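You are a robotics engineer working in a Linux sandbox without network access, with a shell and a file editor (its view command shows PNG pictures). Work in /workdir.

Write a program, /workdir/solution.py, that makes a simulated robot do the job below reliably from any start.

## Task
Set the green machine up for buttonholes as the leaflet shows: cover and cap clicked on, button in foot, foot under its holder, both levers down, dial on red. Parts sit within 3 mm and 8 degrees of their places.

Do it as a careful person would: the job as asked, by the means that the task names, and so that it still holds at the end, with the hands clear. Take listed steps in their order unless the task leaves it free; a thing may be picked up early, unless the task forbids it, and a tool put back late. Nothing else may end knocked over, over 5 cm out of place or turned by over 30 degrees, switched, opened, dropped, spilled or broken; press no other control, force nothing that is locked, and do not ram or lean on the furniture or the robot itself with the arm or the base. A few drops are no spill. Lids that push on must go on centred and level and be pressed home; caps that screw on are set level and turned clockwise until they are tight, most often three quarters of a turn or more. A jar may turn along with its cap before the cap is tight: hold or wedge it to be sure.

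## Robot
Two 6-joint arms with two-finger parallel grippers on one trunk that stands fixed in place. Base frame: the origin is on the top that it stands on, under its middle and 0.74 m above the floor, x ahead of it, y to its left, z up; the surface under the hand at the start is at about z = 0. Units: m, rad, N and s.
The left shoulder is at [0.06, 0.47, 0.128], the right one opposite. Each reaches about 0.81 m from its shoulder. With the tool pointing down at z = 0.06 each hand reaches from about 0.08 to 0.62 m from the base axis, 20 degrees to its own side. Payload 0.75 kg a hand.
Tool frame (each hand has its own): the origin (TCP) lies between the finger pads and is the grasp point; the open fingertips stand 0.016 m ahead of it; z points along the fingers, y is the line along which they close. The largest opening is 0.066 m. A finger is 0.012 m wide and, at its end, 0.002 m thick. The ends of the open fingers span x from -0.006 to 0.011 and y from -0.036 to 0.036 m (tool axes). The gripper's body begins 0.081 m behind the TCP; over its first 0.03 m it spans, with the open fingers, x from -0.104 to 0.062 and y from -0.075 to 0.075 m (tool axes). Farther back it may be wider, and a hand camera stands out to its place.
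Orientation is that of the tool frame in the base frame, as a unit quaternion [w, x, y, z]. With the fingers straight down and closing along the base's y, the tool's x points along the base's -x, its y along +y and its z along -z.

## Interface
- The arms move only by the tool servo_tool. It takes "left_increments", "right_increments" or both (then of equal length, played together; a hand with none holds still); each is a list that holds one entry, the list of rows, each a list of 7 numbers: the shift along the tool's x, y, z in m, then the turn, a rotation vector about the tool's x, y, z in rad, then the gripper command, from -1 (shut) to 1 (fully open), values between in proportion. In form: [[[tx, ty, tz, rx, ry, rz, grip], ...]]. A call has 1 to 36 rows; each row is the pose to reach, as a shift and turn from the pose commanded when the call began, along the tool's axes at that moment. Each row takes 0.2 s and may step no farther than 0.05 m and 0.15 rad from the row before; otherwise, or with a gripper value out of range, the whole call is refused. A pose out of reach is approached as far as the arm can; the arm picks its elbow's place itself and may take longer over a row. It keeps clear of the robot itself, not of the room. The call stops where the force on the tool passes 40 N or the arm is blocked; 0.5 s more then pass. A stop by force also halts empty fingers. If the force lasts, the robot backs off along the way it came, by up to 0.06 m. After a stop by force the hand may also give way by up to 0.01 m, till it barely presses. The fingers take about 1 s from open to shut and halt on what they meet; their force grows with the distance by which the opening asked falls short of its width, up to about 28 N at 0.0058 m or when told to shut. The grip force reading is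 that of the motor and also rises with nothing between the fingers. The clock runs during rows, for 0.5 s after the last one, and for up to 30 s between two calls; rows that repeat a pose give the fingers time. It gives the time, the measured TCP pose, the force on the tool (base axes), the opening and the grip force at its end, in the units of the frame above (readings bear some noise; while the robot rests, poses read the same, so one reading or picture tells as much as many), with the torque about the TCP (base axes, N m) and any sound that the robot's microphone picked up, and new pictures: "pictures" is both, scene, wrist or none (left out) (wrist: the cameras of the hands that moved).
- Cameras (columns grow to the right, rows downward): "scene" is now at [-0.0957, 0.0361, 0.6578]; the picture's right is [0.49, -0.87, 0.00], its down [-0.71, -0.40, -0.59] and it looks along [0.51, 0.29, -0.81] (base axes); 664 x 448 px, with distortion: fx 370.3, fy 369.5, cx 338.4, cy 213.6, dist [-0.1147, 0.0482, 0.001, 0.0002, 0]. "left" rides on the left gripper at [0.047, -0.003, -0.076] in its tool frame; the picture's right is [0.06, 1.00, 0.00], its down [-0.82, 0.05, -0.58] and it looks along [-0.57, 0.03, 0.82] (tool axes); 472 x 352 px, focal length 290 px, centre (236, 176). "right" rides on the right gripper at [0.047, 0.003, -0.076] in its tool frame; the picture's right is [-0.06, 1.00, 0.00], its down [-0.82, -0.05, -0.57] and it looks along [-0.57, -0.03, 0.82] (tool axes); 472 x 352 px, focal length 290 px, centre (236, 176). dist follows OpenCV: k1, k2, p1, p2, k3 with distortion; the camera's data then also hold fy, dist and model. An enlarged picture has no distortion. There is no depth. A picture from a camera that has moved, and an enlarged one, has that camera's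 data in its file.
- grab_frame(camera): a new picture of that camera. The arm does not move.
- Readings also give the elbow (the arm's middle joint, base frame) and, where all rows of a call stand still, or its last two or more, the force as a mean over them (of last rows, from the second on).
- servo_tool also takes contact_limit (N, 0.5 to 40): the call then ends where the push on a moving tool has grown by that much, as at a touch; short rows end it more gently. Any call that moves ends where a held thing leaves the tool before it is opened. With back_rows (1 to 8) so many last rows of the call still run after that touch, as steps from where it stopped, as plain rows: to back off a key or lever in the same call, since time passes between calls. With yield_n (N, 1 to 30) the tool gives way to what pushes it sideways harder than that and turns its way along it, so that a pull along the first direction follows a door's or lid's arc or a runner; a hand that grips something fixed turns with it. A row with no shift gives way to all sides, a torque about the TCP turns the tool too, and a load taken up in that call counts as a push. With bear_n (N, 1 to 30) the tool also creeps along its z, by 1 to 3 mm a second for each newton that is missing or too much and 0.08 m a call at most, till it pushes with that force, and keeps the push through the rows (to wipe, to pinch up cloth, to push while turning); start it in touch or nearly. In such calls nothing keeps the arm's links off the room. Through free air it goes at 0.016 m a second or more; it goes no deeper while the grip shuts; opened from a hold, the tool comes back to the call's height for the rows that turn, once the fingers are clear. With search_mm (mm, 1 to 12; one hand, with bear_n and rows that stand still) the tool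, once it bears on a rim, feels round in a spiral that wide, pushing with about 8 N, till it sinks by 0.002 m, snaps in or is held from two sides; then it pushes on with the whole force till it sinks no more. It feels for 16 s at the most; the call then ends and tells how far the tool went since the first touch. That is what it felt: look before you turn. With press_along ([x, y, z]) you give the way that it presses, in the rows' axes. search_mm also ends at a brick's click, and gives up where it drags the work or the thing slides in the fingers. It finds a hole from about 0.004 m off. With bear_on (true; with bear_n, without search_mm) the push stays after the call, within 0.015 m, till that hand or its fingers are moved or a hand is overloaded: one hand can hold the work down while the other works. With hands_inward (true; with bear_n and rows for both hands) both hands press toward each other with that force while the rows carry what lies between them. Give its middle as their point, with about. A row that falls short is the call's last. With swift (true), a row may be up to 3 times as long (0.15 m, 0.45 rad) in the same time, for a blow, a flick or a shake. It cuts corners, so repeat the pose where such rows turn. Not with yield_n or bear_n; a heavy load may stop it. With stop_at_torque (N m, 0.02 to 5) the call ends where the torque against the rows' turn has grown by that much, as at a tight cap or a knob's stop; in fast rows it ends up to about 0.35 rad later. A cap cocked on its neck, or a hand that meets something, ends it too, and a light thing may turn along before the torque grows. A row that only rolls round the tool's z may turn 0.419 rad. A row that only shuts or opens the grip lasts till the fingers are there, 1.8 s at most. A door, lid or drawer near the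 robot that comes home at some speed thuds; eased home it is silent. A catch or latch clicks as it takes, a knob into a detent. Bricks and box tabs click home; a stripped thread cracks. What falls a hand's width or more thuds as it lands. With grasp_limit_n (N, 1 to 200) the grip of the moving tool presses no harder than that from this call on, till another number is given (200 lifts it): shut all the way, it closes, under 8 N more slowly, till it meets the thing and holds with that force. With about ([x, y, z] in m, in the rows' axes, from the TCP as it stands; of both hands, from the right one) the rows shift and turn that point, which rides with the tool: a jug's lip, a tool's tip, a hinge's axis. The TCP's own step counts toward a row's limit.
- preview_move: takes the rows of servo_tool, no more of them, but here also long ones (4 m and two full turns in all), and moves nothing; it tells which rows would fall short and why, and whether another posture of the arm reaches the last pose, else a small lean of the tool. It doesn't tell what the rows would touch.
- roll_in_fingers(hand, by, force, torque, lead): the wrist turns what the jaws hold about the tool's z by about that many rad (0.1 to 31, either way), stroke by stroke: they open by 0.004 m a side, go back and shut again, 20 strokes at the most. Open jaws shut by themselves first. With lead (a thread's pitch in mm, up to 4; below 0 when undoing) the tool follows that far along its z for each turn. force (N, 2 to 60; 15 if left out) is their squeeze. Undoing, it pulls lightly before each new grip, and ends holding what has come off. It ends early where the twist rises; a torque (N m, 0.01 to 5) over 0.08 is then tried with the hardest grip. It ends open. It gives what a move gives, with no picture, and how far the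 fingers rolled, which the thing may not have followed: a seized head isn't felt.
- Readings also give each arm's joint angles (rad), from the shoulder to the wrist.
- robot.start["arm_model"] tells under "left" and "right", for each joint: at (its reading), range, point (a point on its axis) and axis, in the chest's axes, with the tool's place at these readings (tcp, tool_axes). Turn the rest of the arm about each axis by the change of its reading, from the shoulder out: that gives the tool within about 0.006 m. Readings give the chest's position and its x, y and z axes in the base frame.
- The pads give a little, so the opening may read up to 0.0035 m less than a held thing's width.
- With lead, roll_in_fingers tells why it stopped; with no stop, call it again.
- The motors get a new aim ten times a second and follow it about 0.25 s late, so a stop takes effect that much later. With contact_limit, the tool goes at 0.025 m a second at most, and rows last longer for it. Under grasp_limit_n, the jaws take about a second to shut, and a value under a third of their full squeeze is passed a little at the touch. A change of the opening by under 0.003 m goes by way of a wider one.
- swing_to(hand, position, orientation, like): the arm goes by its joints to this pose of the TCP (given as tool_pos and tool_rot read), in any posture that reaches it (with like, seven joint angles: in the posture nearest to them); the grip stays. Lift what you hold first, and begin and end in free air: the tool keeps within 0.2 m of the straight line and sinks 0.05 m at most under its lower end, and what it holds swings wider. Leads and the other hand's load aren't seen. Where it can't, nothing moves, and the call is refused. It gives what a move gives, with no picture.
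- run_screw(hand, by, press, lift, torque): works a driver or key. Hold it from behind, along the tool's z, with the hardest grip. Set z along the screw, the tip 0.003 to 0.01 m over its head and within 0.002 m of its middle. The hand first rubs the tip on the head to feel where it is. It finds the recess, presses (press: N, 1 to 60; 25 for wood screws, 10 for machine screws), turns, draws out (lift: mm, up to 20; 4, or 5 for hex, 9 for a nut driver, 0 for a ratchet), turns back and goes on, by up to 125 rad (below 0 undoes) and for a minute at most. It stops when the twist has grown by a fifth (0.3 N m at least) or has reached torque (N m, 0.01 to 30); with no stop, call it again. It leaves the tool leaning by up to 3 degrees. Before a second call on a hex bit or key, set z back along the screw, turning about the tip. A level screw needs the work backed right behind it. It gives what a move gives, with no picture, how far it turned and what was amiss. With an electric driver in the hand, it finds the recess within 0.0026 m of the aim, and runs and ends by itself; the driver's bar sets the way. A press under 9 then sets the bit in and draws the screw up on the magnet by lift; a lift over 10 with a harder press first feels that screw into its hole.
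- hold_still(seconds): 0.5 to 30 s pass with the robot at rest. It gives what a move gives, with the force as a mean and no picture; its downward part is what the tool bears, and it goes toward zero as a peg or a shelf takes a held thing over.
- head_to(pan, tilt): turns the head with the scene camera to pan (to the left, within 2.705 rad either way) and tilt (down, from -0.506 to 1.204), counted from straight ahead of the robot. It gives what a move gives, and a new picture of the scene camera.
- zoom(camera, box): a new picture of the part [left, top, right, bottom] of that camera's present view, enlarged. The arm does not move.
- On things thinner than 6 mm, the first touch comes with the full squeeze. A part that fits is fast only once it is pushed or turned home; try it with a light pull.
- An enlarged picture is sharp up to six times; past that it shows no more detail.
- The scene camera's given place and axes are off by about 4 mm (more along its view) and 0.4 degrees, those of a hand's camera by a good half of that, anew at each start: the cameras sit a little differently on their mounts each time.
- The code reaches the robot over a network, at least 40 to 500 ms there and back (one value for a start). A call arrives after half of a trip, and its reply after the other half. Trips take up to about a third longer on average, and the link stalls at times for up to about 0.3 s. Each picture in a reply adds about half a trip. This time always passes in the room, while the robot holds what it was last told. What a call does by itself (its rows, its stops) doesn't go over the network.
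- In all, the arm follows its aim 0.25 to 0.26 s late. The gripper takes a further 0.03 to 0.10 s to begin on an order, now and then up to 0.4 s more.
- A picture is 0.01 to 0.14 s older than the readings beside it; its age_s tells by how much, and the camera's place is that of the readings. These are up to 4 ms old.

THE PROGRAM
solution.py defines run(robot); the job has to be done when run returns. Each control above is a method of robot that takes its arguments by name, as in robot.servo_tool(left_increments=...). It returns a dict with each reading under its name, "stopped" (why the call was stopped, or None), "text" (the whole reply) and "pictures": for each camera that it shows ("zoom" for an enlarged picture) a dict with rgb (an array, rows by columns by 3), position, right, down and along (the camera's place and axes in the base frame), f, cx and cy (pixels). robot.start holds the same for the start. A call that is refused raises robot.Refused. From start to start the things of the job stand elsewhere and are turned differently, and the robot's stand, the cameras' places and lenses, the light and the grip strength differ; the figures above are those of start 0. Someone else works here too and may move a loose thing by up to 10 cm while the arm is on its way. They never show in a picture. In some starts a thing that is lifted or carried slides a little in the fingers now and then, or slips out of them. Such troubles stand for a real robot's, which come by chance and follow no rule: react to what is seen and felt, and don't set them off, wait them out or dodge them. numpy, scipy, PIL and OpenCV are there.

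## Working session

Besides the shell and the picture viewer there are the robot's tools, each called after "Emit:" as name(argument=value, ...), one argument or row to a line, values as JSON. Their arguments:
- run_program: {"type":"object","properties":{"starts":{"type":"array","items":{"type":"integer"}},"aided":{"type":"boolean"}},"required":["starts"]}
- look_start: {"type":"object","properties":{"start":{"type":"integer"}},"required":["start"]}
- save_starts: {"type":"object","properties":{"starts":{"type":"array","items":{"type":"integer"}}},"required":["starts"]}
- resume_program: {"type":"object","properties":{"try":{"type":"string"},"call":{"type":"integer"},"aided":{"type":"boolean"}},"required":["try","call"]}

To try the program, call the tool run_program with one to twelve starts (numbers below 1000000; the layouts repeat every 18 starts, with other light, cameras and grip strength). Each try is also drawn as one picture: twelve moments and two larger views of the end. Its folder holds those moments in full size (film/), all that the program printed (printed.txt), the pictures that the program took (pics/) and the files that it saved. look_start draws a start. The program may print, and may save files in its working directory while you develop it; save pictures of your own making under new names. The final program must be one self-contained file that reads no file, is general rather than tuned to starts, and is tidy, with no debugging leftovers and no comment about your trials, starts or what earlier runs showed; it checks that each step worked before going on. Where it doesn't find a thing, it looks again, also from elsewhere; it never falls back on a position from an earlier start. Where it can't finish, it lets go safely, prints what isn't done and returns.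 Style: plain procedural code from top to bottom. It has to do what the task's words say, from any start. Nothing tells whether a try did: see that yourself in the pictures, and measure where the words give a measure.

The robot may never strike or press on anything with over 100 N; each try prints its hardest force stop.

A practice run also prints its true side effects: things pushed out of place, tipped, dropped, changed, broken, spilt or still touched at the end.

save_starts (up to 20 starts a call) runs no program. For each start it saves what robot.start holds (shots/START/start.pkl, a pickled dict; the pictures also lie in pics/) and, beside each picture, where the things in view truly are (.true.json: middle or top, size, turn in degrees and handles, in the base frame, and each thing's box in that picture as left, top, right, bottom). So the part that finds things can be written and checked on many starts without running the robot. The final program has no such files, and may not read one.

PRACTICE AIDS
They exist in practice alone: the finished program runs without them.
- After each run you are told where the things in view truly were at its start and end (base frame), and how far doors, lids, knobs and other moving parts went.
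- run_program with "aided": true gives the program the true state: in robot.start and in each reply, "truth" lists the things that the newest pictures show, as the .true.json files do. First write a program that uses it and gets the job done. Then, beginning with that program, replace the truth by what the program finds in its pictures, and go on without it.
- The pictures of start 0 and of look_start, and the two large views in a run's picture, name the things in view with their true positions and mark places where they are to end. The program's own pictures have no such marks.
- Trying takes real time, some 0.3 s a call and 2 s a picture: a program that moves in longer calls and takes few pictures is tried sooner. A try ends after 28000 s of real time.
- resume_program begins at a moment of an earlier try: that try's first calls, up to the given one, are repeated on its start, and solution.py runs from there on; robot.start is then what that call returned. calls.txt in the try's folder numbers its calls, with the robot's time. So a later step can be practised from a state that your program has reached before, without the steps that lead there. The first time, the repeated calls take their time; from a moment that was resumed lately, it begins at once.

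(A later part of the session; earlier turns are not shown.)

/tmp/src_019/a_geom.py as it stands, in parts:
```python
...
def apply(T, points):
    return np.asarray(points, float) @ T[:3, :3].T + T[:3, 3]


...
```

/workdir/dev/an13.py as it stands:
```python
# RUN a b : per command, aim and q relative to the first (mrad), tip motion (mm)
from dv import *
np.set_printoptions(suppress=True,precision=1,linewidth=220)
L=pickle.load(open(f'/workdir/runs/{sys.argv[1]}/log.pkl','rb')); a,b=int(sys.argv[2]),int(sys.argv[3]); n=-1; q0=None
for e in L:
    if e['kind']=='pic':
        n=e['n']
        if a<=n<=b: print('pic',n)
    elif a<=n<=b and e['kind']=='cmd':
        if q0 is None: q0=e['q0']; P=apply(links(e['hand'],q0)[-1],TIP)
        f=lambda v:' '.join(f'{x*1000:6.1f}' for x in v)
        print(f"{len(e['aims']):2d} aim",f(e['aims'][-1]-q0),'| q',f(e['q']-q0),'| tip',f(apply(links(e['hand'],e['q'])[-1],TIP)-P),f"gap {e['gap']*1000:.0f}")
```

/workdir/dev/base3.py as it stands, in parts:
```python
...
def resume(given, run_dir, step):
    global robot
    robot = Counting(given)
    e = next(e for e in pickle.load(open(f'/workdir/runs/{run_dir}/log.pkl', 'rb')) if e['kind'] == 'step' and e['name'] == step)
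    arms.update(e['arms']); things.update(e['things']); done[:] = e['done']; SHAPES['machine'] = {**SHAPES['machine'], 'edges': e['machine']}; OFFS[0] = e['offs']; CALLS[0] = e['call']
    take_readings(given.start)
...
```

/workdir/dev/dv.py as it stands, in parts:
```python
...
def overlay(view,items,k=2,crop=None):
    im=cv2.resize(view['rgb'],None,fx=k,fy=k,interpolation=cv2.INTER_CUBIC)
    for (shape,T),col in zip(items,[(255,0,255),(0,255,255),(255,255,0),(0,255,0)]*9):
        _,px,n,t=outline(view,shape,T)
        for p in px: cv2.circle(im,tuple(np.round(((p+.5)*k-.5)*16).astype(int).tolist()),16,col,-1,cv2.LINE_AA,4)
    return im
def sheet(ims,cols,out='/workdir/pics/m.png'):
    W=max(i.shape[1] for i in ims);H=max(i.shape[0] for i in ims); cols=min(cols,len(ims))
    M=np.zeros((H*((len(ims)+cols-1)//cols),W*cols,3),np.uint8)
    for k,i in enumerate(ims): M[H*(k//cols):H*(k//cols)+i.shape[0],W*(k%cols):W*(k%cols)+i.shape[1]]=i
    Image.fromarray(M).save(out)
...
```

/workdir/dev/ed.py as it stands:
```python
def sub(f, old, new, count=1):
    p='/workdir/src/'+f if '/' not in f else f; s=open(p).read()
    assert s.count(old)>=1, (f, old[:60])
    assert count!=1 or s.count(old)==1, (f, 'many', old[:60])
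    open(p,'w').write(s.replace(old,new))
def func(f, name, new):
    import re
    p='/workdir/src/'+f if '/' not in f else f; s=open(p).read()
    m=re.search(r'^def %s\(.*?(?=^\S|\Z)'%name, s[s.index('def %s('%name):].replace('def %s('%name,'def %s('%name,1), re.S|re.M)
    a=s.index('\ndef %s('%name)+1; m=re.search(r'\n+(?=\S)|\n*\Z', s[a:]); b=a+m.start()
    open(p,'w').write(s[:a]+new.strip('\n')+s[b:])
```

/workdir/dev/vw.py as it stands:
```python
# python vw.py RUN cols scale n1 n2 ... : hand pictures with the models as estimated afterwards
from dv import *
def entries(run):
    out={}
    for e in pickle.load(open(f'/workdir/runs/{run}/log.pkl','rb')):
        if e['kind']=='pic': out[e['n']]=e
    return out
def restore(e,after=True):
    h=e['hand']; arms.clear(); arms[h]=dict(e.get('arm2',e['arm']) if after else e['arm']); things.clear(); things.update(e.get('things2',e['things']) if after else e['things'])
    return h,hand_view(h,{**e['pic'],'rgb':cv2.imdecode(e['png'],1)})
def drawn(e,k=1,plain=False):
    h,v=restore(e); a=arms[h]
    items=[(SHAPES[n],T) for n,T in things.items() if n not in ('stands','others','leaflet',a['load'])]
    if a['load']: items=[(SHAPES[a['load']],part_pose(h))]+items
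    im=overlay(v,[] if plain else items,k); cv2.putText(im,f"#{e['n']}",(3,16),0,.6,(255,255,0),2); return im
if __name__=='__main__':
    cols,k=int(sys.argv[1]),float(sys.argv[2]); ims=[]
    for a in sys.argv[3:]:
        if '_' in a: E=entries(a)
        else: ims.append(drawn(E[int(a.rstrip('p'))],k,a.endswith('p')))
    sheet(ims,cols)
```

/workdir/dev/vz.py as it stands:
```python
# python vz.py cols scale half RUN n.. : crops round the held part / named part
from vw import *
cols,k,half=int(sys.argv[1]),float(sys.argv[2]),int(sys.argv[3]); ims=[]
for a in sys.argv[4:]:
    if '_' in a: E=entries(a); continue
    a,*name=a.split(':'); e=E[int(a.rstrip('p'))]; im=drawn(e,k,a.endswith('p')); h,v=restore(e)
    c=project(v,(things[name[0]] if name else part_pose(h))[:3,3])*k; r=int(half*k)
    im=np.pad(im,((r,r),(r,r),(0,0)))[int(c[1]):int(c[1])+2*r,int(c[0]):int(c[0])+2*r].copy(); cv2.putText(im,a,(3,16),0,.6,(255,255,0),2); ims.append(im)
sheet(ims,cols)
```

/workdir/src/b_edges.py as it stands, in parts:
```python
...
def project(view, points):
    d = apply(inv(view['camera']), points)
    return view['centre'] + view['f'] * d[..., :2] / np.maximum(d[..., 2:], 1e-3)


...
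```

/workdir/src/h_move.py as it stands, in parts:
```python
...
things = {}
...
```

Emit:
run_program(
  starts=[0,5,9,14,15,16],
  aided=true,
)

```text
start 0: the program ran to its end; ended at 1083 s after 543 calls; force stops 0; side effects: none; picture: runs/021_start0/film.png
truly, at the start (base frame, m): black bobbin basket middle [0.07, 0.141, 0.007], turned -141.0 degrees; plastic bobbin middle [0.296, 0.265, 0.006], turned 155.0 degrees; yellow buttonhole cam middle [0.256, 0.112, 0.008], turned -82.0 degrees; long spool spindle middle [0.238, 0.234, 0.045], turned 180.0 degrees; red felt washer middle [0.363, 0.36, 0.016], turned -81.0 degrees; silk reel middle [0.35, 0.494, 0.027], turned 57.0 degrees; grey sliding foot middle [0.218, 0.332, 0.005], turned 21.0 degrees; coat button middle [0.373, 0.299, 0.017], turned -81.0 degrees; smoked well cover middle [0.366, 0.203, 0.006], turned 17.0 degrees; reel cap middle [0.171, 0.206, 0.008], turned 29.0 degrees; green pattern dial middle [0.285, -0.162, 0.156], turned to -60.0 degrees (shut -60.0, open 60.0); small parts rest middle [0.363, 0.36, 0.01], turned -81.0 degrees; red trip lever middle [0.383, 0.057, 0.132], slid to 0.0 (shut 0.0, open 0.036); spare machine foot holder middle [0.353, 0.032, 0.114], slid to 0.0 (shut 0.0, open 0.009); buttonhole leaflet middle [0.577, 0.299, 0.133], turned -91.0 degrees; cream lifter lever middle [0.326, -0.038, 0.153], turned to 0.0 degrees (shut 0.0, open 55.0)
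truly, at the end (base frame, m): plastic bobbin middle [0.304, 0.032, 0.062], turned 13.0 degrees; yellow buttonhole cam middle [0.349, -0.065, 0.245], turned -90.0 degrees; long spool spindle middle [0.351, -0.158, 0.269], turned -75.0 degrees; red felt washer middle [0.352, -0.158, 0.248], turned 131.0 degrees; silk reel middle [0.351, -0.158, 0.277], turned -108.0 degrees; grey sliding foot middle [0.376, 0.033, 0.077], turned -90.0 degrees; coat button middle [0.467, 0.126, 0.003], turned 175.0 degrees; smoked well cover middle [0.304, 0.031, 0.075], turned -90.0 degrees; reel cap middle [0.351, -0.158, 0.312], turned 0.0 degrees; green pattern dial middle [0.285, -0.162, 0.156], turned to 59.9 degrees (shut -60.0, open 60.0); small parts rest middle [0.363, 0.36, 0.01], turned -81.0 degrees; buttonhole leaflet middle [0.577, 0.299, 0.133], turned -91.0 degrees
truly, parts that move: green pattern dial turns from -60 (shut) to 60 (open) degrees: -60 at the start, -60 to 60 on the way, 59.9 at the end; red trip lever slides from 0 (shut) to 36 (open) mm: 0 at the start, 0 to 36 on the way, 36 at the end; spare machine foot holder slides from 0 (shut) to 9 (open) mm: 0 at the start, 0 to 9 on the way, 8.9 at the end; cream lifter lever turns from 0 (shut) to 55 (open) degrees: 0 at the start, 0 to 55 on the way, 54.7 at the end

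start 5: the program ran to its end; ended at 1356 s after 658 calls; force stops 0; side effects: none; picture: runs/021_start5/film.png
truly, at the start (base frame, m): black bobbin basket middle [0.221, 0.449, 0.007], turned 30.0 degrees; plastic bobbin middle [0.396, 0.292, 0.006], turned -3.0 degrees; yellow buttonhole cam middle [0.451, 0.206, 0.008], turned 123.0 degrees; long spool spindle middle [0.156, 0.309, 0.045], turned -55.0 degrees; red felt washer middle [0.396, 0.41, 0.016], turned -99.0 degrees; silk reel middle [0.244, 0.326, 0.027], turned 147.0 degrees; grey sliding foot middle [0.319, 0.23, 0.005], turned 4.0 degrees; coat button middle [0.386, 0.349, 0.017], turned -99.0 degrees; smoked well cover middle [0.092, 0.079, 0.006], turned -34.0 degrees; reel cap middle [0.098, 0.312, 0.008], turned -91.0 degrees; red trip lever middle [0.433, 0.107, 0.132], slid to 0.0 (shut 0.0, open 0.036); green pattern dial middle [0.335, -0.112, 0.156], turned to -60.0 degrees (shut -60.0, open 60.0); spare machine foot holder middle [0.403, 0.082, 0.114], slid to 0.0 (shut 0.0, open 0.009); small parts rest middle [0.396, 0.41, 0.01], turned -99.0 degrees; cream lifter lever middle [0.376, 0.012, 0.153], turned to 0.0 degrees (shut 0.0, open 55.0)
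truly, at the end (base frame, m): yellow buttonhole cam middle [0.399, -0.014, 0.245], turned -89.0 degrees; long spool spindle middle [0.401, -0.109, 0.269], turned 108.0 degrees; red felt washer middle [0.401, -0.109, 0.248], turned 38.0 degrees; silk reel middle [0.4, -0.109, 0.277], turned -124.0 degrees; grey sliding foot middle [0.426, 0.084, 0.077], turned -90.0 degrees; coat button middle [0.476, 0.082, 0.078], turned -9.0 degrees; smoked well cover middle [0.354, 0.081, 0.075], turned -90.0 degrees; reel cap middle [0.401, -0.109, 0.312], turned 63.0 degrees; small parts rest middle [0.396, 0.41, 0.01], turned -99.0 degrees; green pattern dial middle [0.335, -0.112, 0.156], turned to 60.0 degrees (shut -60.0, open 60.0); buttonhole leaflet middle [0.609, 0.354, 0.133], turned -89.0 degrees
truly, parts that move: red trip lever slides from 0 (shut) to 36 (open) mm: 0 at the start, 0 to 36 on the way, 36 at the end; green pattern dial turns from -60 (shut) to 60 (open) degrees: -60 at the start, -60 to 60 on the way, 60 at the end; spare machine foot holder slides from 0 (shut) to 9 (open) mm: 0 at the start, 0 to 9 on the way, 9 at the end; cream lifter lever turns from 0 (shut) to 55 (open) degrees: 0 at the start, 0 to 55 on the way, 55 at the end
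MOVED reel during basket t=101.8 from [244. 326.  27.] 147.0 to [321. 371.  27.] 146.0 tilt 0
reel: the reel is not where it was

start 9: the program ran to its end; ended at 835 s after 394 calls; force stops 1, the hardest at 44 N; side effects: gm foot is still touched; picture: runs/021_start9/film.png
truly, at the start (base frame, m): black bobbin basket middle [0.228, 0.374, 0.007], turned 93.0 degrees; plastic bobbin middle [0.154, 0.172, 0.006], turned 171.0 degrees; yellow buttonhole cam middle [0.383, 0.462, 0.008], turned -167.0 degrees; long spool spindle middle [0.166, 0.052, 0.045], turned -25.0 degrees; red felt washer middle [0.37, 0.306, 0.016], turned -103.0 degrees; silk reel middle [0.242, 0.059, 0.027], turned -65.0 degrees; grey sliding foot middle [0.233, 0.124, 0.005], turned 89.0 degrees; coat button middle [0.355, 0.245, 0.017], turned -103.0 degrees; smoked well cover middle [0.068, 0.303, 0.006], turned -87.0 degrees; reel cap middle [0.227, 0.192, 0.008], turned 13.0 degrees; green pattern dial middle [0.285, -0.162, 0.156], turned to -60.0 degrees (shut -60.0, open 60.0); red trip lever middle [0.383, 0.057, 0.132], slid to 0.0 (shut 0.0, open 0.036); small parts rest middle [0.37, 0.306, 0.01], turned -103.0 degrees; spare machine foot holder middle [0.353, 0.032, 0.114], slid to 0.0 (shut 0.0, open 0.009); buttonhole leaflet middle [0.555, 0.259, 0.133], turned -96.0 degrees; cream lifter lever middle [0.326, -0.038, 0.153], turned to 0.0 degrees (shut 0.0, open 55.0)
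truly, at the end (base frame, m): black bobbin basket middle [0.304, 0.029, 0.062], turned -93.0 degrees; yellow buttonhole cam middle [0.349, -0.064, 0.245], turned -91.0 degrees; long spool spindle middle [0.351, -0.158, 0.269], turned -85.0 degrees; red felt washer middle [0.351, -0.159, 0.248], turned 91.0 degrees; silk reel middle [0.351, -0.159, 0.277], turned -66.0 degrees; grey sliding foot middle [0.378, 0.032, 0.079], turned -89.0 degrees; coat button middle [0.355, 0.245, 0.017], turned -103.0 degrees; smoked well cover middle [0.304, 0.031, 0.075], turned -90.0 degrees; reel cap middle [0.351, -0.158, 0.312], turned -15.0 degrees; spare machine foot holder middle [0.353, 0.032, 0.114], slid to 0.0 (shut 0.0, open 0.009); cream lifter lever middle [0.326, -0.038, 0.153], turned to 0.0 degrees (shut 0.0, open 55.0); red trip lever middle [0.383, 0.057, 0.132], slid to 0.0 (shut 0.0, open 0.036); green pattern dial middle [0.285, -0.162, 0.156], turned to -60.0 degrees (shut -60.0, open 60.0); small parts rest middle [0.37, 0.306, 0.01], turned -103.0 degrees; buttonhole leaflet middle [0.555, 0.259, 0.133], turned -96.0 degrees
truly, parts that move: green pattern dial turns from -60 (shut) to 60 (open) degrees: -60 at the start, -60 to -60 on the way, -60 at the end; red trip lever slides from 0 (shut) to 36 (open) mm: 0 at the start, 0 to 0 on the way, 0 at the end; spare machine foot holder slides from 0 (shut) to 9 (open) mm: 0 at the start, 0 to 0 on the way, 0 at the end; cream lifter lever turns from 0 (shut) to 55 (open) degrees: 0 at the start, 0 to 0 on the way, 0 at the end
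foot: the hand met something
foot: no room to put the foot down
foot: no room to put the foot down
foot: no room to put the foot down
foot: no room to put the foot down
Stopped: the step with the foot kept failing. Not done: foot, lifter, button, trip, dial.
no room to put the foot down

start 14: the program ran to its end; ended at 1548 s after 672 calls; force stops 2, the hardest at 40 N; side effects: none; picture: runs/021_start14/film.png
truly, at the start (base frame, m): black bobbin basket middle [0.229, 0.181, 0.007], turned 141.0 degrees; plastic bobbin middle [0.062, 0.262, 0.006], turned 52.0 degrees; yellow buttonhole cam middle [0.22, 0.333, 0.008], turned -65.0 degrees; long spool spindle middle [0.289, 0.226, 0.045], turned 24.0 degrees; red felt washer middle [0.414, 0.344, 0.016], turned -89.0 degrees; silk reel middle [0.251, 0.454, 0.027], turned 180.0 degrees; grey sliding foot middle [0.366, 0.161, 0.005], turned 90.0 degrees; coat button middle [0.415, 0.282, 0.017], turned -89.0 degrees; smoked well cover middle [0.121, 0.101, 0.006], turned 78.0 degrees; reel cap middle [0.033, 0.349, 0.008], turned -40.0 degrees; green pattern dial middle [0.285, -0.162, 0.156], turned to -60.0 degrees (shut -60.0, open 60.0); red trip lever middle [0.383, 0.057, 0.132], slid to 0.0 (shut 0.0, open 0.036); small parts rest middle [0.414, 0.344, 0.01], turned -89.0 degrees; spare machine foot holder middle [0.353, 0.032, 0.114], slid to 0.0 (shut 0.0, open 0.009); buttonhole leaflet middle [0.556, 0.297, 0.133], turned -89.0 degrees; cream lifter lever middle [0.326, -0.038, 0.153], turned to 0.0 degrees (shut 0.0, open 55.0)
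truly, at the end (base frame, m): yellow buttonhole cam middle [0.349, -0.065, 0.245], turned -90.0 degrees; long spool spindle middle [0.351, -0.158, 0.269], turned 120.0 degrees; red felt washer middle [0.352, -0.159, 0.248], turned 18.0 degrees; silk reel middle [0.351, -0.159, 0.277], turned 29.0 degrees; grey sliding foot middle [0.376, 0.035, 0.077], turned -88.0 degrees; coat button middle [0.426, 0.035, 0.078], turned 144.0 degrees; smoked well cover middle [0.304, 0.032, 0.075], turned -90.0 degrees; reel cap middle [0.351, -0.158, 0.312], turned -67.0 degrees; green pattern dial middle [0.285, -0.162, 0.156], turned to 60.0 degrees (shut -60.0, open 60.0); small parts rest middle [0.414, 0.344, 0.01], turned -89.0 degrees; buttonhole leaflet middle [0.556, 0.297, 0.133], turned -89.0 degrees
truly, parts that move: green pattern dial turns from -60 (shut) to 60 (open) degrees: -60 at the start, -60 to 60 on the way, 60 at the end; red trip lever slides from 0 (shut) to 36 (open) mm: 0 at the start, 0 to 36 on the way, 36 at the end; spare machine foot holder slides from 0 (shut) to 9 (open) mm: 0 at the start, 0 to 9 on the way, 9 at the end; cream lifter lever turns from 0 (shut) to 55 (open) degrees: 0 at the start, 0 to 55 on the way, 54.7 at the end
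cap: the cap is not where it was

start 15: the program ran to its end; ended at 947 s after 476 calls; force stops 0; side effects: none; picture: runs/021_start15/film.png
truly, at the start (base frame, m): black bobbin basket middle [0.078, 0.281, 0.007], turned -56.0 degrees; plastic bobbin middle [0.175, 0.271, 0.006], turned -153.0 degrees; yellow buttonhole cam middle [0.371, 0.464, 0.008], turned -40.0 degrees; red felt washer middle [0.382, 0.299, 0.016], turned -73.0 degrees; silk reel middle [0.065, 0.344, 0.027], turned 111.0 degrees; grey sliding foot middle [0.247, 0.21, 0.005], turned -93.0 degrees; coat button middle [0.399, 0.24, 0.017], turned -73.0 degrees; smoked well cover middle [0.267, 0.456, 0.006], turned -67.0 degrees; reel cap middle [0.161, 0.092, 0.008], turned -25.0 degrees; green pattern dial middle [0.285, -0.162, 0.156], turned to -60.0 degrees (shut -60.0, open 60.0); red trip lever middle [0.383, 0.057, 0.132], slid to 0.0 (shut 0.0, open 0.036); small parts rest middle [0.382, 0.299, 0.01], turned -73.0 degrees; cream lifter lever middle [0.326, -0.038, 0.153], turned to 0.0 degrees (shut 0.0, open 55.0); buttonhole leaflet middle [0.583, 0.304, 0.133], turned -90.0 degrees
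truly, at the end (base frame, m): yellow buttonhole cam middle [0.349, -0.064, 0.245], turned -90.0 degrees; long spool spindle middle [0.351, -0.159, 0.269], turned -53.0 degrees; red felt washer middle [0.352, -0.158, 0.248], turned 132.0 degrees; silk reel middle [0.352, -0.158, 0.277], turned -38.0 degrees; grey sliding foot middle [0.376, 0.038, 0.077], turned -83.0 degrees; coat button middle [0.428, 0.039, 0.08], turned 137.0 degrees; smoked well cover middle [0.304, 0.031, 0.075], turned -90.0 degrees; reel cap middle [0.351, -0.159, 0.312], turned -55.0 degrees; green pattern dial middle [0.285, -0.162, 0.156], turned to 60.0 degrees (shut -60.0, open 60.0); small parts rest middle [0.382, 0.299, 0.01], turned -73.0 degrees; buttonhole leaflet middle [0.583, 0.304, 0.133], turned -90.0 degrees
truly, parts that move: green pattern dial turns from -60 (shut) to 60 (open) degrees: -60 at the start, -60 to 60 on the way, 60 at the end; red trip lever slides from 0 (shut) to 36 (open) mm: 0 at the start, 0 to 36 on the way, 36 at the end; cream lifter lever turns from 0 (shut) to 55 (open) degrees: 0 at the start, 0 to 55 on the way, 54.7 at the end; spare machine foot holder slides from 0 (shut) to 9 (open) mm: 0 at the start, 0 to 9 on the way, 9 at the end

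start 16: the program ran to its end; ended at 1084 s after 502 calls; force stops 0; side effects: none; picture: runs/021_start16/film.png
truly, at the start (base frame, m): black bobbin basket middle [0.245, 0.124, 0.007], turned 70.0 degrees; plastic bobbin middle [0.348, 0.215, 0.006], turned -46.0 degrees; yellow buttonhole cam middle [0.08, 0.19, 0.008], turned -3.0 degrees; long spool spindle middle [0.281, 0.392, 0.045], turned -23.0 degrees; red felt washer middle [0.432, 0.317, 0.016], turned -90.0 degrees; silk reel middle [0.199, 0.046, 0.027], turned 84.0 degrees; grey sliding foot middle [0.184, 0.437, 0.005], turned -8.0 degrees; coat button middle [0.432, 0.254, 0.017], turned -90.0 degrees; smoked well cover middle [0.156, 0.19, 0.006], turned -83.0 degrees; reel cap middle [0.183, -0.018, 0.008], turned 8.0 degrees; green pattern dial middle [0.335, -0.162, 0.156], turned to -60.0 degrees (shut -60.0, open 60.0); small parts rest middle [0.432, 0.317, 0.01], turned -90.0 degrees; red trip lever middle [0.433, 0.057, 0.132], slid to 0.0 (shut 0.0, open 0.036); spare machine foot holder middle [0.403, 0.032, 0.114], slid to 0.0 (shut 0.0, open 0.009); buttonhole leaflet middle [0.6, 0.285, 0.133], turned -98.0 degrees
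truly, at the end (base frame, m): plastic bobbin middle [0.353, 0.031, 0.062], turned -91.0 degrees; yellow buttonhole cam middle [0.405, -0.075, 0.252], turned -93.0 degrees; long spool spindle middle [0.401, -0.159, 0.269], turned -174.0 degrees; red felt washer middle [0.401, -0.159, 0.248], turned 45.0 degrees; silk reel middle [0.402, -0.158, 0.277], turned 54.0 degrees; grey sliding foot middle [0.426, 0.035, 0.077], turned -87.0 degrees; coat button middle [0.475, 0.035, 0.078], turned 146.0 degrees; smoked well cover middle [0.354, 0.031, 0.075], turned -90.0 degrees; reel cap middle [0.401, -0.159, 0.312], turned 151.0 degrees; green pattern dial middle [0.335, -0.162, 0.156], turned to 60.0 degrees (shut -60.0, open 60.0); small parts rest middle [0.432, 0.316, 0.01], turned -90.0 degrees
truly, parts that move: green pattern dial turns from -60 (shut) to 60 (open) degrees: -60 at the start, -60 to 60 on the way, 60 at the end; red trip lever slides from 0 (shut) to 36 (open) mm: 0 at the start, 0 to 36 on the way, 36 at the end; spare machine foot holder slides from 0 (shut) to 9 (open) mm: 0 at the start, 0 to 9 on the way, 9 at the end; cream lifter lever turns from 0 (shut) to 55 (open) degrees: 0 at the start, 0 to 55 on the way, 54.9 at the end
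```

```bash
cd /workdir
for s in 0 15; do echo "--- $s"; awk '/== button/,/== trip/' runs/021_start$s/detail.txt | cut -c1-175 | awk '/took/,0'; done
```

```text
--- 0
  took button ('left', True) lean -35
  #90 feel 0.74 gap 18.5 d [ 0.3  0.1 -0.1] [ 0.2  0.1 -0.2] at [420.   49.9 104.8] yaw-137 tilt0.4 truth [420.   49.6] z105 yaw-133 tilt1
  #90 sight machine 0.78 tool [ 0.6 -0.   2.4] 0.3 
  #90 sight foot 0.78 tool [-0.1 -0.1 -0.9] 0.2 at [369.6  37.2  72.4] -0 truth [370.   39.6] z72 yaw0 tilt0
  #91 feel 0.71 gap 18.5 d [ 0.3  0.1 -0.3] [-0.   0.2 -0. ] at [421.6  34.7  86.5] yaw-137 tilt0.8 truth [422.   34.6] z85 yaw-132 tilt1
  #91 sight machine 0.77 tool [-0.  -0.   0.1] 0.1 
  #91 sight foot 0.81 tool [0.1 0.  0.1] 0.0 at [369.4  37.2  72.4] -0 truth [370.   39.6] z72 yaw0 tilt0
  over [-1.   0.2  9.8] tilt 0.3
  down [-1.1 -0.6  5.3] tilt 0.7
  #92 feel 0.69 gap 18.5 d [ 0.1  0.  -0.2] [ 0.   0.1 -0. ] at [418.1  35.9  80.7] yaw-137 tilt0.6 truth [418.   35.6] z79 yaw-133 tilt0
  #92 sight machine 0.72 tool [-0.1 -0.2 -0.1] 0.0 
  #92 sight foot 0.81 tool [-0.   0.1 -0.2] 0.0 at [369.5  37.   72.4] -0 truth [370.   38.6] z72 yaw0 tilt0
  #93 feel 0.69 gap 18.5 d [ 0.1 -0.  -0.1] [ 0.   0.1 -0. ] at [418.1  36.2  80. ] yaw-137 tilt0.7 truth [419.   36.6] z78 yaw-133 tilt1
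  #93 sight machine 0.73 tool [-0.  0.  0.] 0.0 
  #93 sight foot 0.84 tool [ 0.  0. -0.] 0.0 at [369.4  37.   72.4] -0 truth [370.   38.6] z72 yaw0 tilt0
  #94 feel 0.70 gap 18.5 d [ 0.   0.  -0.1] [ 0.  0. -0.] at [418.1  35.5  79.7] yaw-137 tilt0.4 truth [419.   35.6] z78 yaw-133 tilt1
  #94 sight machine 0.69 tool [-0.1  0.1 -0.1] 0.0 
  #94 sight foot 0.80 tool [0.1 0.1 0.1] 0.1 at [369.5  36.7  72.4] -1 truth [370.   38.6] z72 yaw-1 tilt1
  #95 feel 0.69 gap 18.5 d [ 0.1 -0.  -0.1] [ 0.   0.1 -0. ] at [421.4  37.   80.1] yaw-137 tilt0.8 truth [422.   37.6] z78 yaw-133 tilt2
  #95 sight machine 0.69 tool [ 0.1 -0.  -0.1] 0.1 
  #95 sight foot 0.81 tool [-0.   0.  -0.1] 0.0 at [369.5  36.6  72.4] -1 truth [370.   38.6] z72 yaw-1 tilt1
  #96 feel 0.74 gap 18.5 d [ 0.  -0.  -0.1] [ 0.  0. -0.] at [429.4  45.7  80.1] yaw-137 tilt1.3 truth [430.   45.6] z78 yaw-132 tilt2
  #96 sight machine 0.78 tool [-0.2 -0.2  0.1] 0.0 
  #96 sight foot 0.80 tool [0.2 0.1 0.1] 0.1 at [369.3  36.6  72.4] -1 truth [370.   38.6] z72 yaw-1 tilt1
  release [10.6  9.6  5. ] tilt 1.3
  #97 sight machine 0.93 tool [ 0.  -0.1  0. ] 0.0 
  #97 sight foot 0.78 tool [-0.   0.  -0.1] 0.0 at [369.2  36.6  72.4] -1 truth [369.   38.6] z72 yaw0 tilt0
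  #97 seat button met 0.21 [0.2 0.2 0.1] [ 0.  0. -0.] seat [418.7  35.9  75.3] truth [460.  131.6] z0 yaw-95 tilt180
== trip call 519
--- 15
  took button ('left', True) lean -35
  #87 feel 0.79 gap 18.2 d [-0.3  0.   0.3] [-0.1 -0.1  0.1] at [430.   46.2 101.4] yaw-138 tilt0.7 truth [429.5  46.4] z102 yaw-139 tilt1
  #87 sight machine 0.67 tool [-0.6  0.5  0.4] 0.2 
  #87 sight foot 0.74 tool [-0.  -0.1 -0.2] 0.1 at [379.2  31.5  72.4] 0 truth [379.5  33.4] z72 yaw0 tilt0
  #88 feel 0.81 gap 18.2 d [-0.3 -0.   0.5] [-0.  -0.1  0.1] at [431.4  30.   86.8] yaw-138 tilt0.7 truth [431.5  29.4] z88 yaw-139 tilt1
  #88 sight machine 0.76 tool [-0.1  0.  -0.2] 0.1 
  #88 sight foot 0.78 tool [-0.  -0.  -0.1] 0.0 at [379.2  31.6  72.4] 0 truth [379.5  33.4] z72 yaw0 tilt0
  over [ 0.3 -0.4  8.3] tilt 0.1
  down [ 0.6 -0.6  4.5] tilt 0.1
  #89 feel 0.82 gap 18.2 d [-0.2  0.   0.3] [ 0.  -0.1  0. ] at [429.3  31.   79.4] yaw-139 tilt0.1 truth [429.5  30.4] z81 yaw-139 tilt0
  #89 sight machine 0.74 tool [-0.1 -0.1  0. ] 0.0 
  #89 sight foot 0.79 tool [-0.1  0.  -0.3] 0.0 at [379.2  31.7  72.4] -0 truth [379.5  33.4] z72 yaw0 tilt0
  #90 feel 0.82 gap 18.2 d [-0.1 -0.   0.2] [ 0.  -0.1 -0. ] at [428.5  31.4  77.5] yaw-139 tilt0.3 truth [428.5  31.4] z80 yaw-139 tilt0
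  #90 sight machine 0.74 tool [-0.2  0.1  0.1] 0.1 
  #90 sight foot 0.81 tool [ 0.1  0.1 -0.4] 0.1 at [378.9  31.8  72.4] 0 truth [378.5  33.4] z72 yaw1 tilt0
  #91 feel 0.81 gap 18.2 d [-0.   0.   0.1] [ 0. -0. -0.] at [428.3  31.9  77.1] yaw-139 tilt0.6 truth [428.5  31.4] z80 yaw-139 tilt0
  #91 sight machine 0.75 tool [-0.2 -0.1  0.2] 0.0 
  #91 sight foot 0.81 tool [ 0.   0.  -0.2] 0.0 at [378.8  31.8  72.4] 1 truth [378.5  33.4] z72 yaw1 tilt0
  release [-0.  -0.6  1.8] tilt 0.6
  #92 sight machine 0.78 tool [ 0.2  0.  -0. ] 0.1 
  #92 sight foot 0.80 tool [-0.2 -0.6  0.1] 0.1 at [378.4  35.3  72.4] 7 truth [378.5  37.4] z72 yaw7 tilt0
  #92 seat button met 0.72 [ 0.9  3.3 -0. ] [-0.1  0.1  0.6] seat [427.5  41.4  75.3] truth [430.5  38.4] z74 yaw-133 tilt13
== trip call 453
```

```bash
cd /workdir/dev; python an13.py 021_start15 88 91 | cut -c1-140; for s in 5 14 16; do awk '/== button/,/== trip/' ../runs/021_start$s/detail.txt | grep "feel\|release\|seat\|down" | tail -4 | cut -c1-170;  grep "sight foot" ../runs/021_start$s/detail.txt | tail -2 | cut -c1-170; done
```

```text
pic 88
 3 aim   -7.9  -33.5   37.5    9.7  -17.9  -10.1 | q   -2.4   -1.2   18.2   11.7   -6.3  -16.8 | tip   -2.0    2.3   -6.5 gap 18
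 3 aim   -3.0  -34.2   29.7   -1.5   -3.3    7.5 | q   -2.2   -0.2   12.4    4.3    8.0   -4.6 | tip   -4.2    2.2   -4.2 gap 18
 4 aim   -2.0  -34.2   29.7   -1.5  -14.2    8.0 | q   -2.1   -1.0    9.0    4.6    1.1   -3.1 | tip   -2.2    1.1   -2.8 gap 18
 4 aim   -2.0   -3.5   29.7   -1.5  -14.2    8.0 | q   -1.5    4.0   13.5    1.8   -5.7    3.9 | tip   -1.9    0.8   -6.6 gap 18
pic 89
 4 aim   -2.0   -3.5   29.7    0.8  -10.6    6.1 | q   -1.4    7.2   12.2    2.2   -1.6    3.0 | tip   -2.4    1.3   -8.1 gap 18
pic 90
 4 aim   -0.3   -3.5   29.7    0.8   -8.8    4.7 | q   -1.5    7.4   11.8    2.2   -0.8    2.9 | tip   -2.6    1.3   -8.1 gap 18
 4 aim    0.6   -3.5   29.7    0.8   -7.3    3.3 | q   -0.7    8.2   10.7    1.6    1.2   -0.1 | tip   -2.4    1.6   -8.0 gap 18
pic 91
 1 aim    0.6   -3.5   29.7    0.8   -7.3    3.3 | q    0.7    8.0   11.2    6.3    1.8   -8.4 | tip   -1.7    2.9   -8.7 gap 25
 6 aim    0.6  -40.6   29.7    0.8   -7.3    3.3 | q    0.8    1.5   11.8    6.4    3.5   -8.6 | tip   -1.8    3.1   -5.3 gap 25
 8 aim   41.8  -62.4  -24.1   11.5   83.9  -20.4 | q   42.1  -17.1  -44.0   11.2   95.7  -27.6 | tip    8.7   22.7   21.7 gap 25
  #120 feel 0.73 gap 18.5 d [-0.1  0.   0.2] [-0.1 -0.   0.1] at [477.8  76.1  79.7] yaw170 tilt0.6 truth [477.7  74.6] z83 yaw82 tilt0
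  #121 feel 0.73 gap 18.5 d [-0.  -0.   0.1] [-0.1 -0.   0.1] at [478.5  75.8  79.8] yaw170 tilt0.3 truth [478.7  74.6] z83 yaw82 tilt0
  release [ 0.3 -0.1  4.5] tilt 0.4
  #122 seat button met 0.69 [-0.5  0.1 -0.1] [-0.1  0.   0.2] seat [478.1  76.4  75.3] truth [478.7  74.6] z75 yaw81 tilt0
  #121 sight foot 0.77 tool [ 0.1  0.  -0. ] 0.1 at [428.8  75.6  72.4] 0 truth [428.7  76.6] z72 yaw0 tilt0
  #122 sight foot 0.77 tool [-0.   0.  -0.4] 0.1 at [428.6  75.7  72.4] 1 truth [428.7  76.6] z72 yaw0 tilt0
  #126 feel 0.65 gap 18.4 d [-0.2 -0.   0.3] [ 0. -0. -0.] at [423.6  36.4  78.7] yaw52 tilt0.5 truth [424.1  34.8] z80 yaw-128 tilt1
  #127 feel 0.65 gap 18.4 d [-0.3 -0.   0.4] [-0.  -0.1  0. ] at [423.6  37.   78. ] yaw52 tilt0.6 truth [424.1  35.8] z80 yaw-128 tilt1
  release [-0.1 -0.7  2.6] tilt 0.6
  #128 seat button met 0.60 [-0.   0.  -0.1] [ 0.  -0.   0.3] seat [423.4  39.8  75.3] truth [424.1  38.8] z75 yaw-126 tilt0
  #127 sight foot 0.76 tool [-0.1 -0.  -0.3] 0.1 at [374.2  36.7  72.4] 1 truth [374.1  37.8] z72 yaw1 tilt0
  #128 sight foot 0.72 tool [-0.  -0.1 -0.1] 0.0 at [374.   37.4  72.4] 3 truth [374.1  38.8] z72 yaw2 tilt0
  #95 feel 0.73 gap 18.4 d [-0.1  0.   0.2] [-0. -0.  0.] at [484.9  31.7  79.9] yaw-125 tilt0.1 truth [486.   30.9] z79 yaw-125 tilt0
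  #96 feel 0.70 gap 18.4 d [-0.1 -0.   0.1] [-0. -0. -0.] at [483.8  33.   80.2] yaw-125 tilt0.6 truth [484.   32.9] z79 yaw-126 tilt1
  release [ 0.2 -0.5  4.8] tilt 0.7
  #97 seat button met 0.80 [0.7 0.2 0. ] [-0.   0.   0.4] seat [483.3  36.6  75.3] truth [483.   34.9] z75 yaw-124 tilt0
  #96 sight foot 0.80 tool [ 0.  -0.1 -0.2] 0.1 at [434.1  32.8  72.4] 1 truth [434.   33.9] z72 yaw1 tilt0
  #97 sight foot 0.81 tool [-0.  -0.2 -0.2] 0.1 at [433.8  33.7  72.4] 3 truth [434.   34.9] z72 yaw3 tilt0
```

```bash
cd /workdir/dev; python vz.py 4 2.4 70 021_start15 87p:foot 89p 91p 92p:button 2>&1 | tail -3; python - <<'EOF'
from vw import *
E=entries('021_start15'); ims=[]
for n in (87,89,91,92):
    h,v=restore(E[n]); c=project(v,apply(things['foot'],(0.04,0,0.005)))*2.6; im=overlay(v,[],2.6); r=190
    ims.append(im[max(0,int(c[1])-r):int(c[1])+r,int(c[0])-r:int(c[0])+r])
sheet(ims,4)
EOF
```

```text
(no output)
```

View /workdir/pics/m.png

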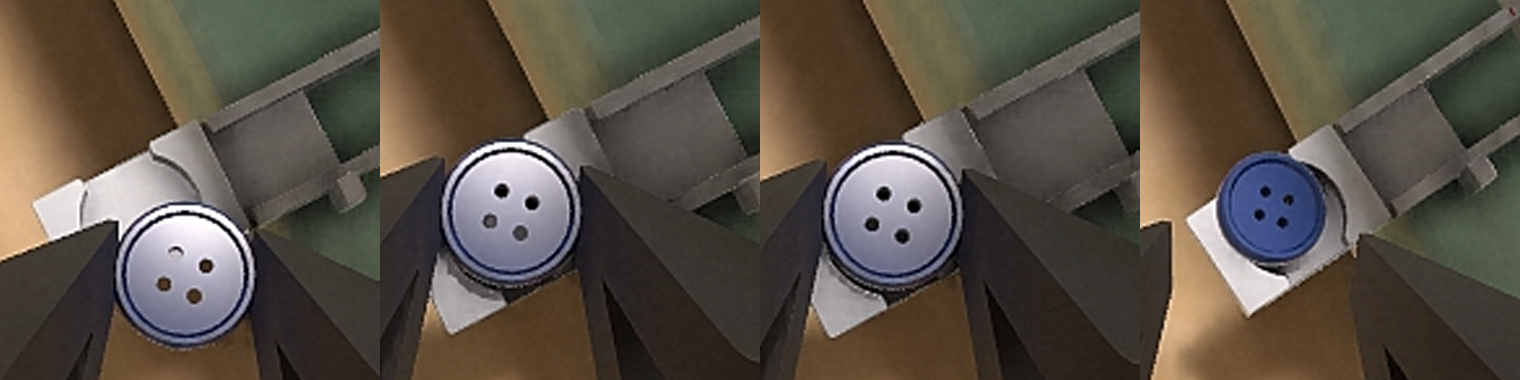

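```bash
cd /workdir; awk '/== foot/,0' runs/021_start9/detail.txt | cut -c1-200 | head -34 | tail -27; echo; awk '/== cam/,/== spindle/' runs/021_start16/detail.txt | cut -c1-170 | awk '/took/,0'; echo; grep -n -B3 -A2 "stopped\|force" runs/021_start14/detail.txt | cut -c1-260 | head -24
```

```text
  #67 feel 0.83 gap 19.8 d [ 0.2 -0.3  0.4] [-0.4  0.1  0.9] at [228.9 133.   28.1] yaw178 tilt0.7 truth [228.3 130.2] z28 yaw178 tilt1
  took foot ('left', False) lean -25
  #68 feel 0.85 gap 19.8 d [-0.1  0.1  0.1] [ 0.1 -0.2 -0.2] at [220.9 206.7  30.3] yaw0 tilt0.8 truth [221.3 207.2] z31 yaw0 tilt1
  over [219.9 209.7   5.6] tilt 0.5
  down [218.4 211.9  -1.1] tilt 1.1
  release [218.4 211.9  -1.1] tilt 1.1
  #69 sight foot 0.90 tool [-0.1 -0.1 -0.2] 0.0 at [218.6 212.    0. ] -0 truth [219.3 212.2] z0 yaw0 tilt0
  #70 sight foot 0.74 tool [ 0.4  0.9 -0.2] 0.2 at [218.1 211.4   0. ] 0 truth [219.3 212.2] z0 yaw0 tilt0
  #71 sight foot 0.69 tool [ 0.   0.  -0.2] 0.1 at [217.9 211.5   0. ] 0 truth [219.3 212.2] z0 yaw0 tilt0
  #72 feel 0.72 gap 19.8 d [ 0.4  0.2 -0.5] [-0.2  0.4  0.1] at [218.2 214.3  29.8] yaw0 tilt0.6 truth [219.3 215.2] z29 yaw1 tilt0
  took foot ('left', True) lean -42
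  #73 feel 0.70 gap 19.8 d [ 0.1  0.1 -0.2] [-0.1  0.2  0.1] at [369.5  99.9  77.2] yaw-1 tilt0.4 truth [371.3 101.2] z76 yaw-1 tilt1
  #73 sight machine 0.84 tool [ 0.2 -0.5  1.5] 0.3 
  #74 feel 0.64 gap 19.8 d [ 1.1 -0.   0.9] [ 0. -0. -0.] at [372.3  36.1  75.8] yaw-1 tilt0.2 truth [372.3  38.2] z73 yaw0 tilt1
  #74 sight machine 0.70 tool [-0.5  0.1  0. ] 0.1 
  over [ 0.1 -0.5  3.2] tilt 0.3
  down [ 0.7 -1.   1.4] tilt 0.4
  #75 feel 0.65 gap 19.8 d [-34.3  -0.1  14.9] [ -0.2 -39.2   0.6] at [357.2  36.4  39.8] yaw-0 tilt38.9 truth [373.3  38.2] z72 yaw0 tilt0
  #75 sight machine 0.58 tool [ 0.  -0.1  0.3] 0.0 
    ! 833.9 stops so far: 1, the hardest at 44 N | stopped in row 4 (left hand): the force on the tool passed its limit at 44 N (the readings are from after the stop); the commanded pose is now the me
PRINT foot: the hand met something
PRINT foot: no room to put the foot down
PRINT foot: no room to put the foot down
PRINT foot: no room to put the foot down
PRINT foot: no room to put the foot down
PRINT Stopped: the step with the foot kept failing. Not done: foot, lifter, button, trip, dial.
PRINT no room to put the foot down

  took cam ('left', True) lean -42
  #30 feel 0.70 gap 34.7 d [-0.1  0.1  0.1] [-0.3 -0.7  0.3] at [391.5 -12.3 273.6] yaw-0 tilt0.3 truth [389.  -14.1] z277 yaw-1 tilt1
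  #30 sight machine 0.67 tool [-2.1 -0.7  3.7] 0.5 
  #31 feel 0.71 gap 34.7 d [-0.   0.   0.2] [-0.1  0.   0.1] at [405.2 -64.6 255.5] yaw-1 tilt0.8 truth [405.  -65.1] z255 yaw-1 tilt1
  #31 sight machine 0.70 tool [-3.7  2.1 -2.2] 1.2 
  over [-0.6  1.5 11.7] tilt 0.3
  down [1.1 0.4 7.8] tilt 0.4
  stirred [0.6 0.1 8.1] tilt 0.5
  #32 feel 0.73 gap 34.7 d [-0.1 -0.   0. ] [ 0.  -0.1 -0. ] at [407.3 -63.9 249.7] yaw0 tilt0.1 truth [411.  -67.1] z251 yaw0 tilt1
  #32 sight machine 0.69 tool [-0.6  2.7 -6.8] 1.2 
  over [ 0.1 -0.8 13.1] tilt 0.1
  down [ 1.  -1.9  1.2] tilt 1.3
  release [ 0.2 -1.3  1.4] tilt 0.5
  #33 sight machine 0.34 tool [0. 0. 0.] 0.0 
  #33 seat cam met 0.34 [-1.  -0.1 -0.3] [ 0.3 -0.1 -0.1] seat [407.  -64.1 236.8] truth [413.  -75.1] z233 yaw-3 tilt22
== spindle call 163

244-  #113 control lifter None truth 55.0
245-  #114 sight machine 0.69 tool [0.3 0.  0. ] 0.1 
246-  #114 control lifter None truth 55.0
247:    ! 1297.7 heard: click, click | stops so far: 1, the hardest at 40 N | stopped in row 32 (right hand): the force on the tool passed its limit at 40 N (the readings are from after the stop); the commanded pose is now the measured one
248-  #115 sight machine 0.67 tool [0.  0.3 0.1] 0.1 
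249-  #115 control lifter None truth 55.0
250-  #116 sight machine 0.58 tool [-0.4 -0.2  0.1] 0.1 
251-  #116 control lifter None truth 55.0
252:    ! 1323.9 heard: click, click | stops so far: 2, the hardest at 40 N | stopped in row 31 (right hand): the force on the tool passed its limit at 40 N (the readings are from after the stop); the commanded pose is now the measured one
253-  #117 sight machine 0.69 tool [ 0.3 -0.1 -0.1] 0.0 
254-  #117 control lifter 0.97 truth 55.0
```

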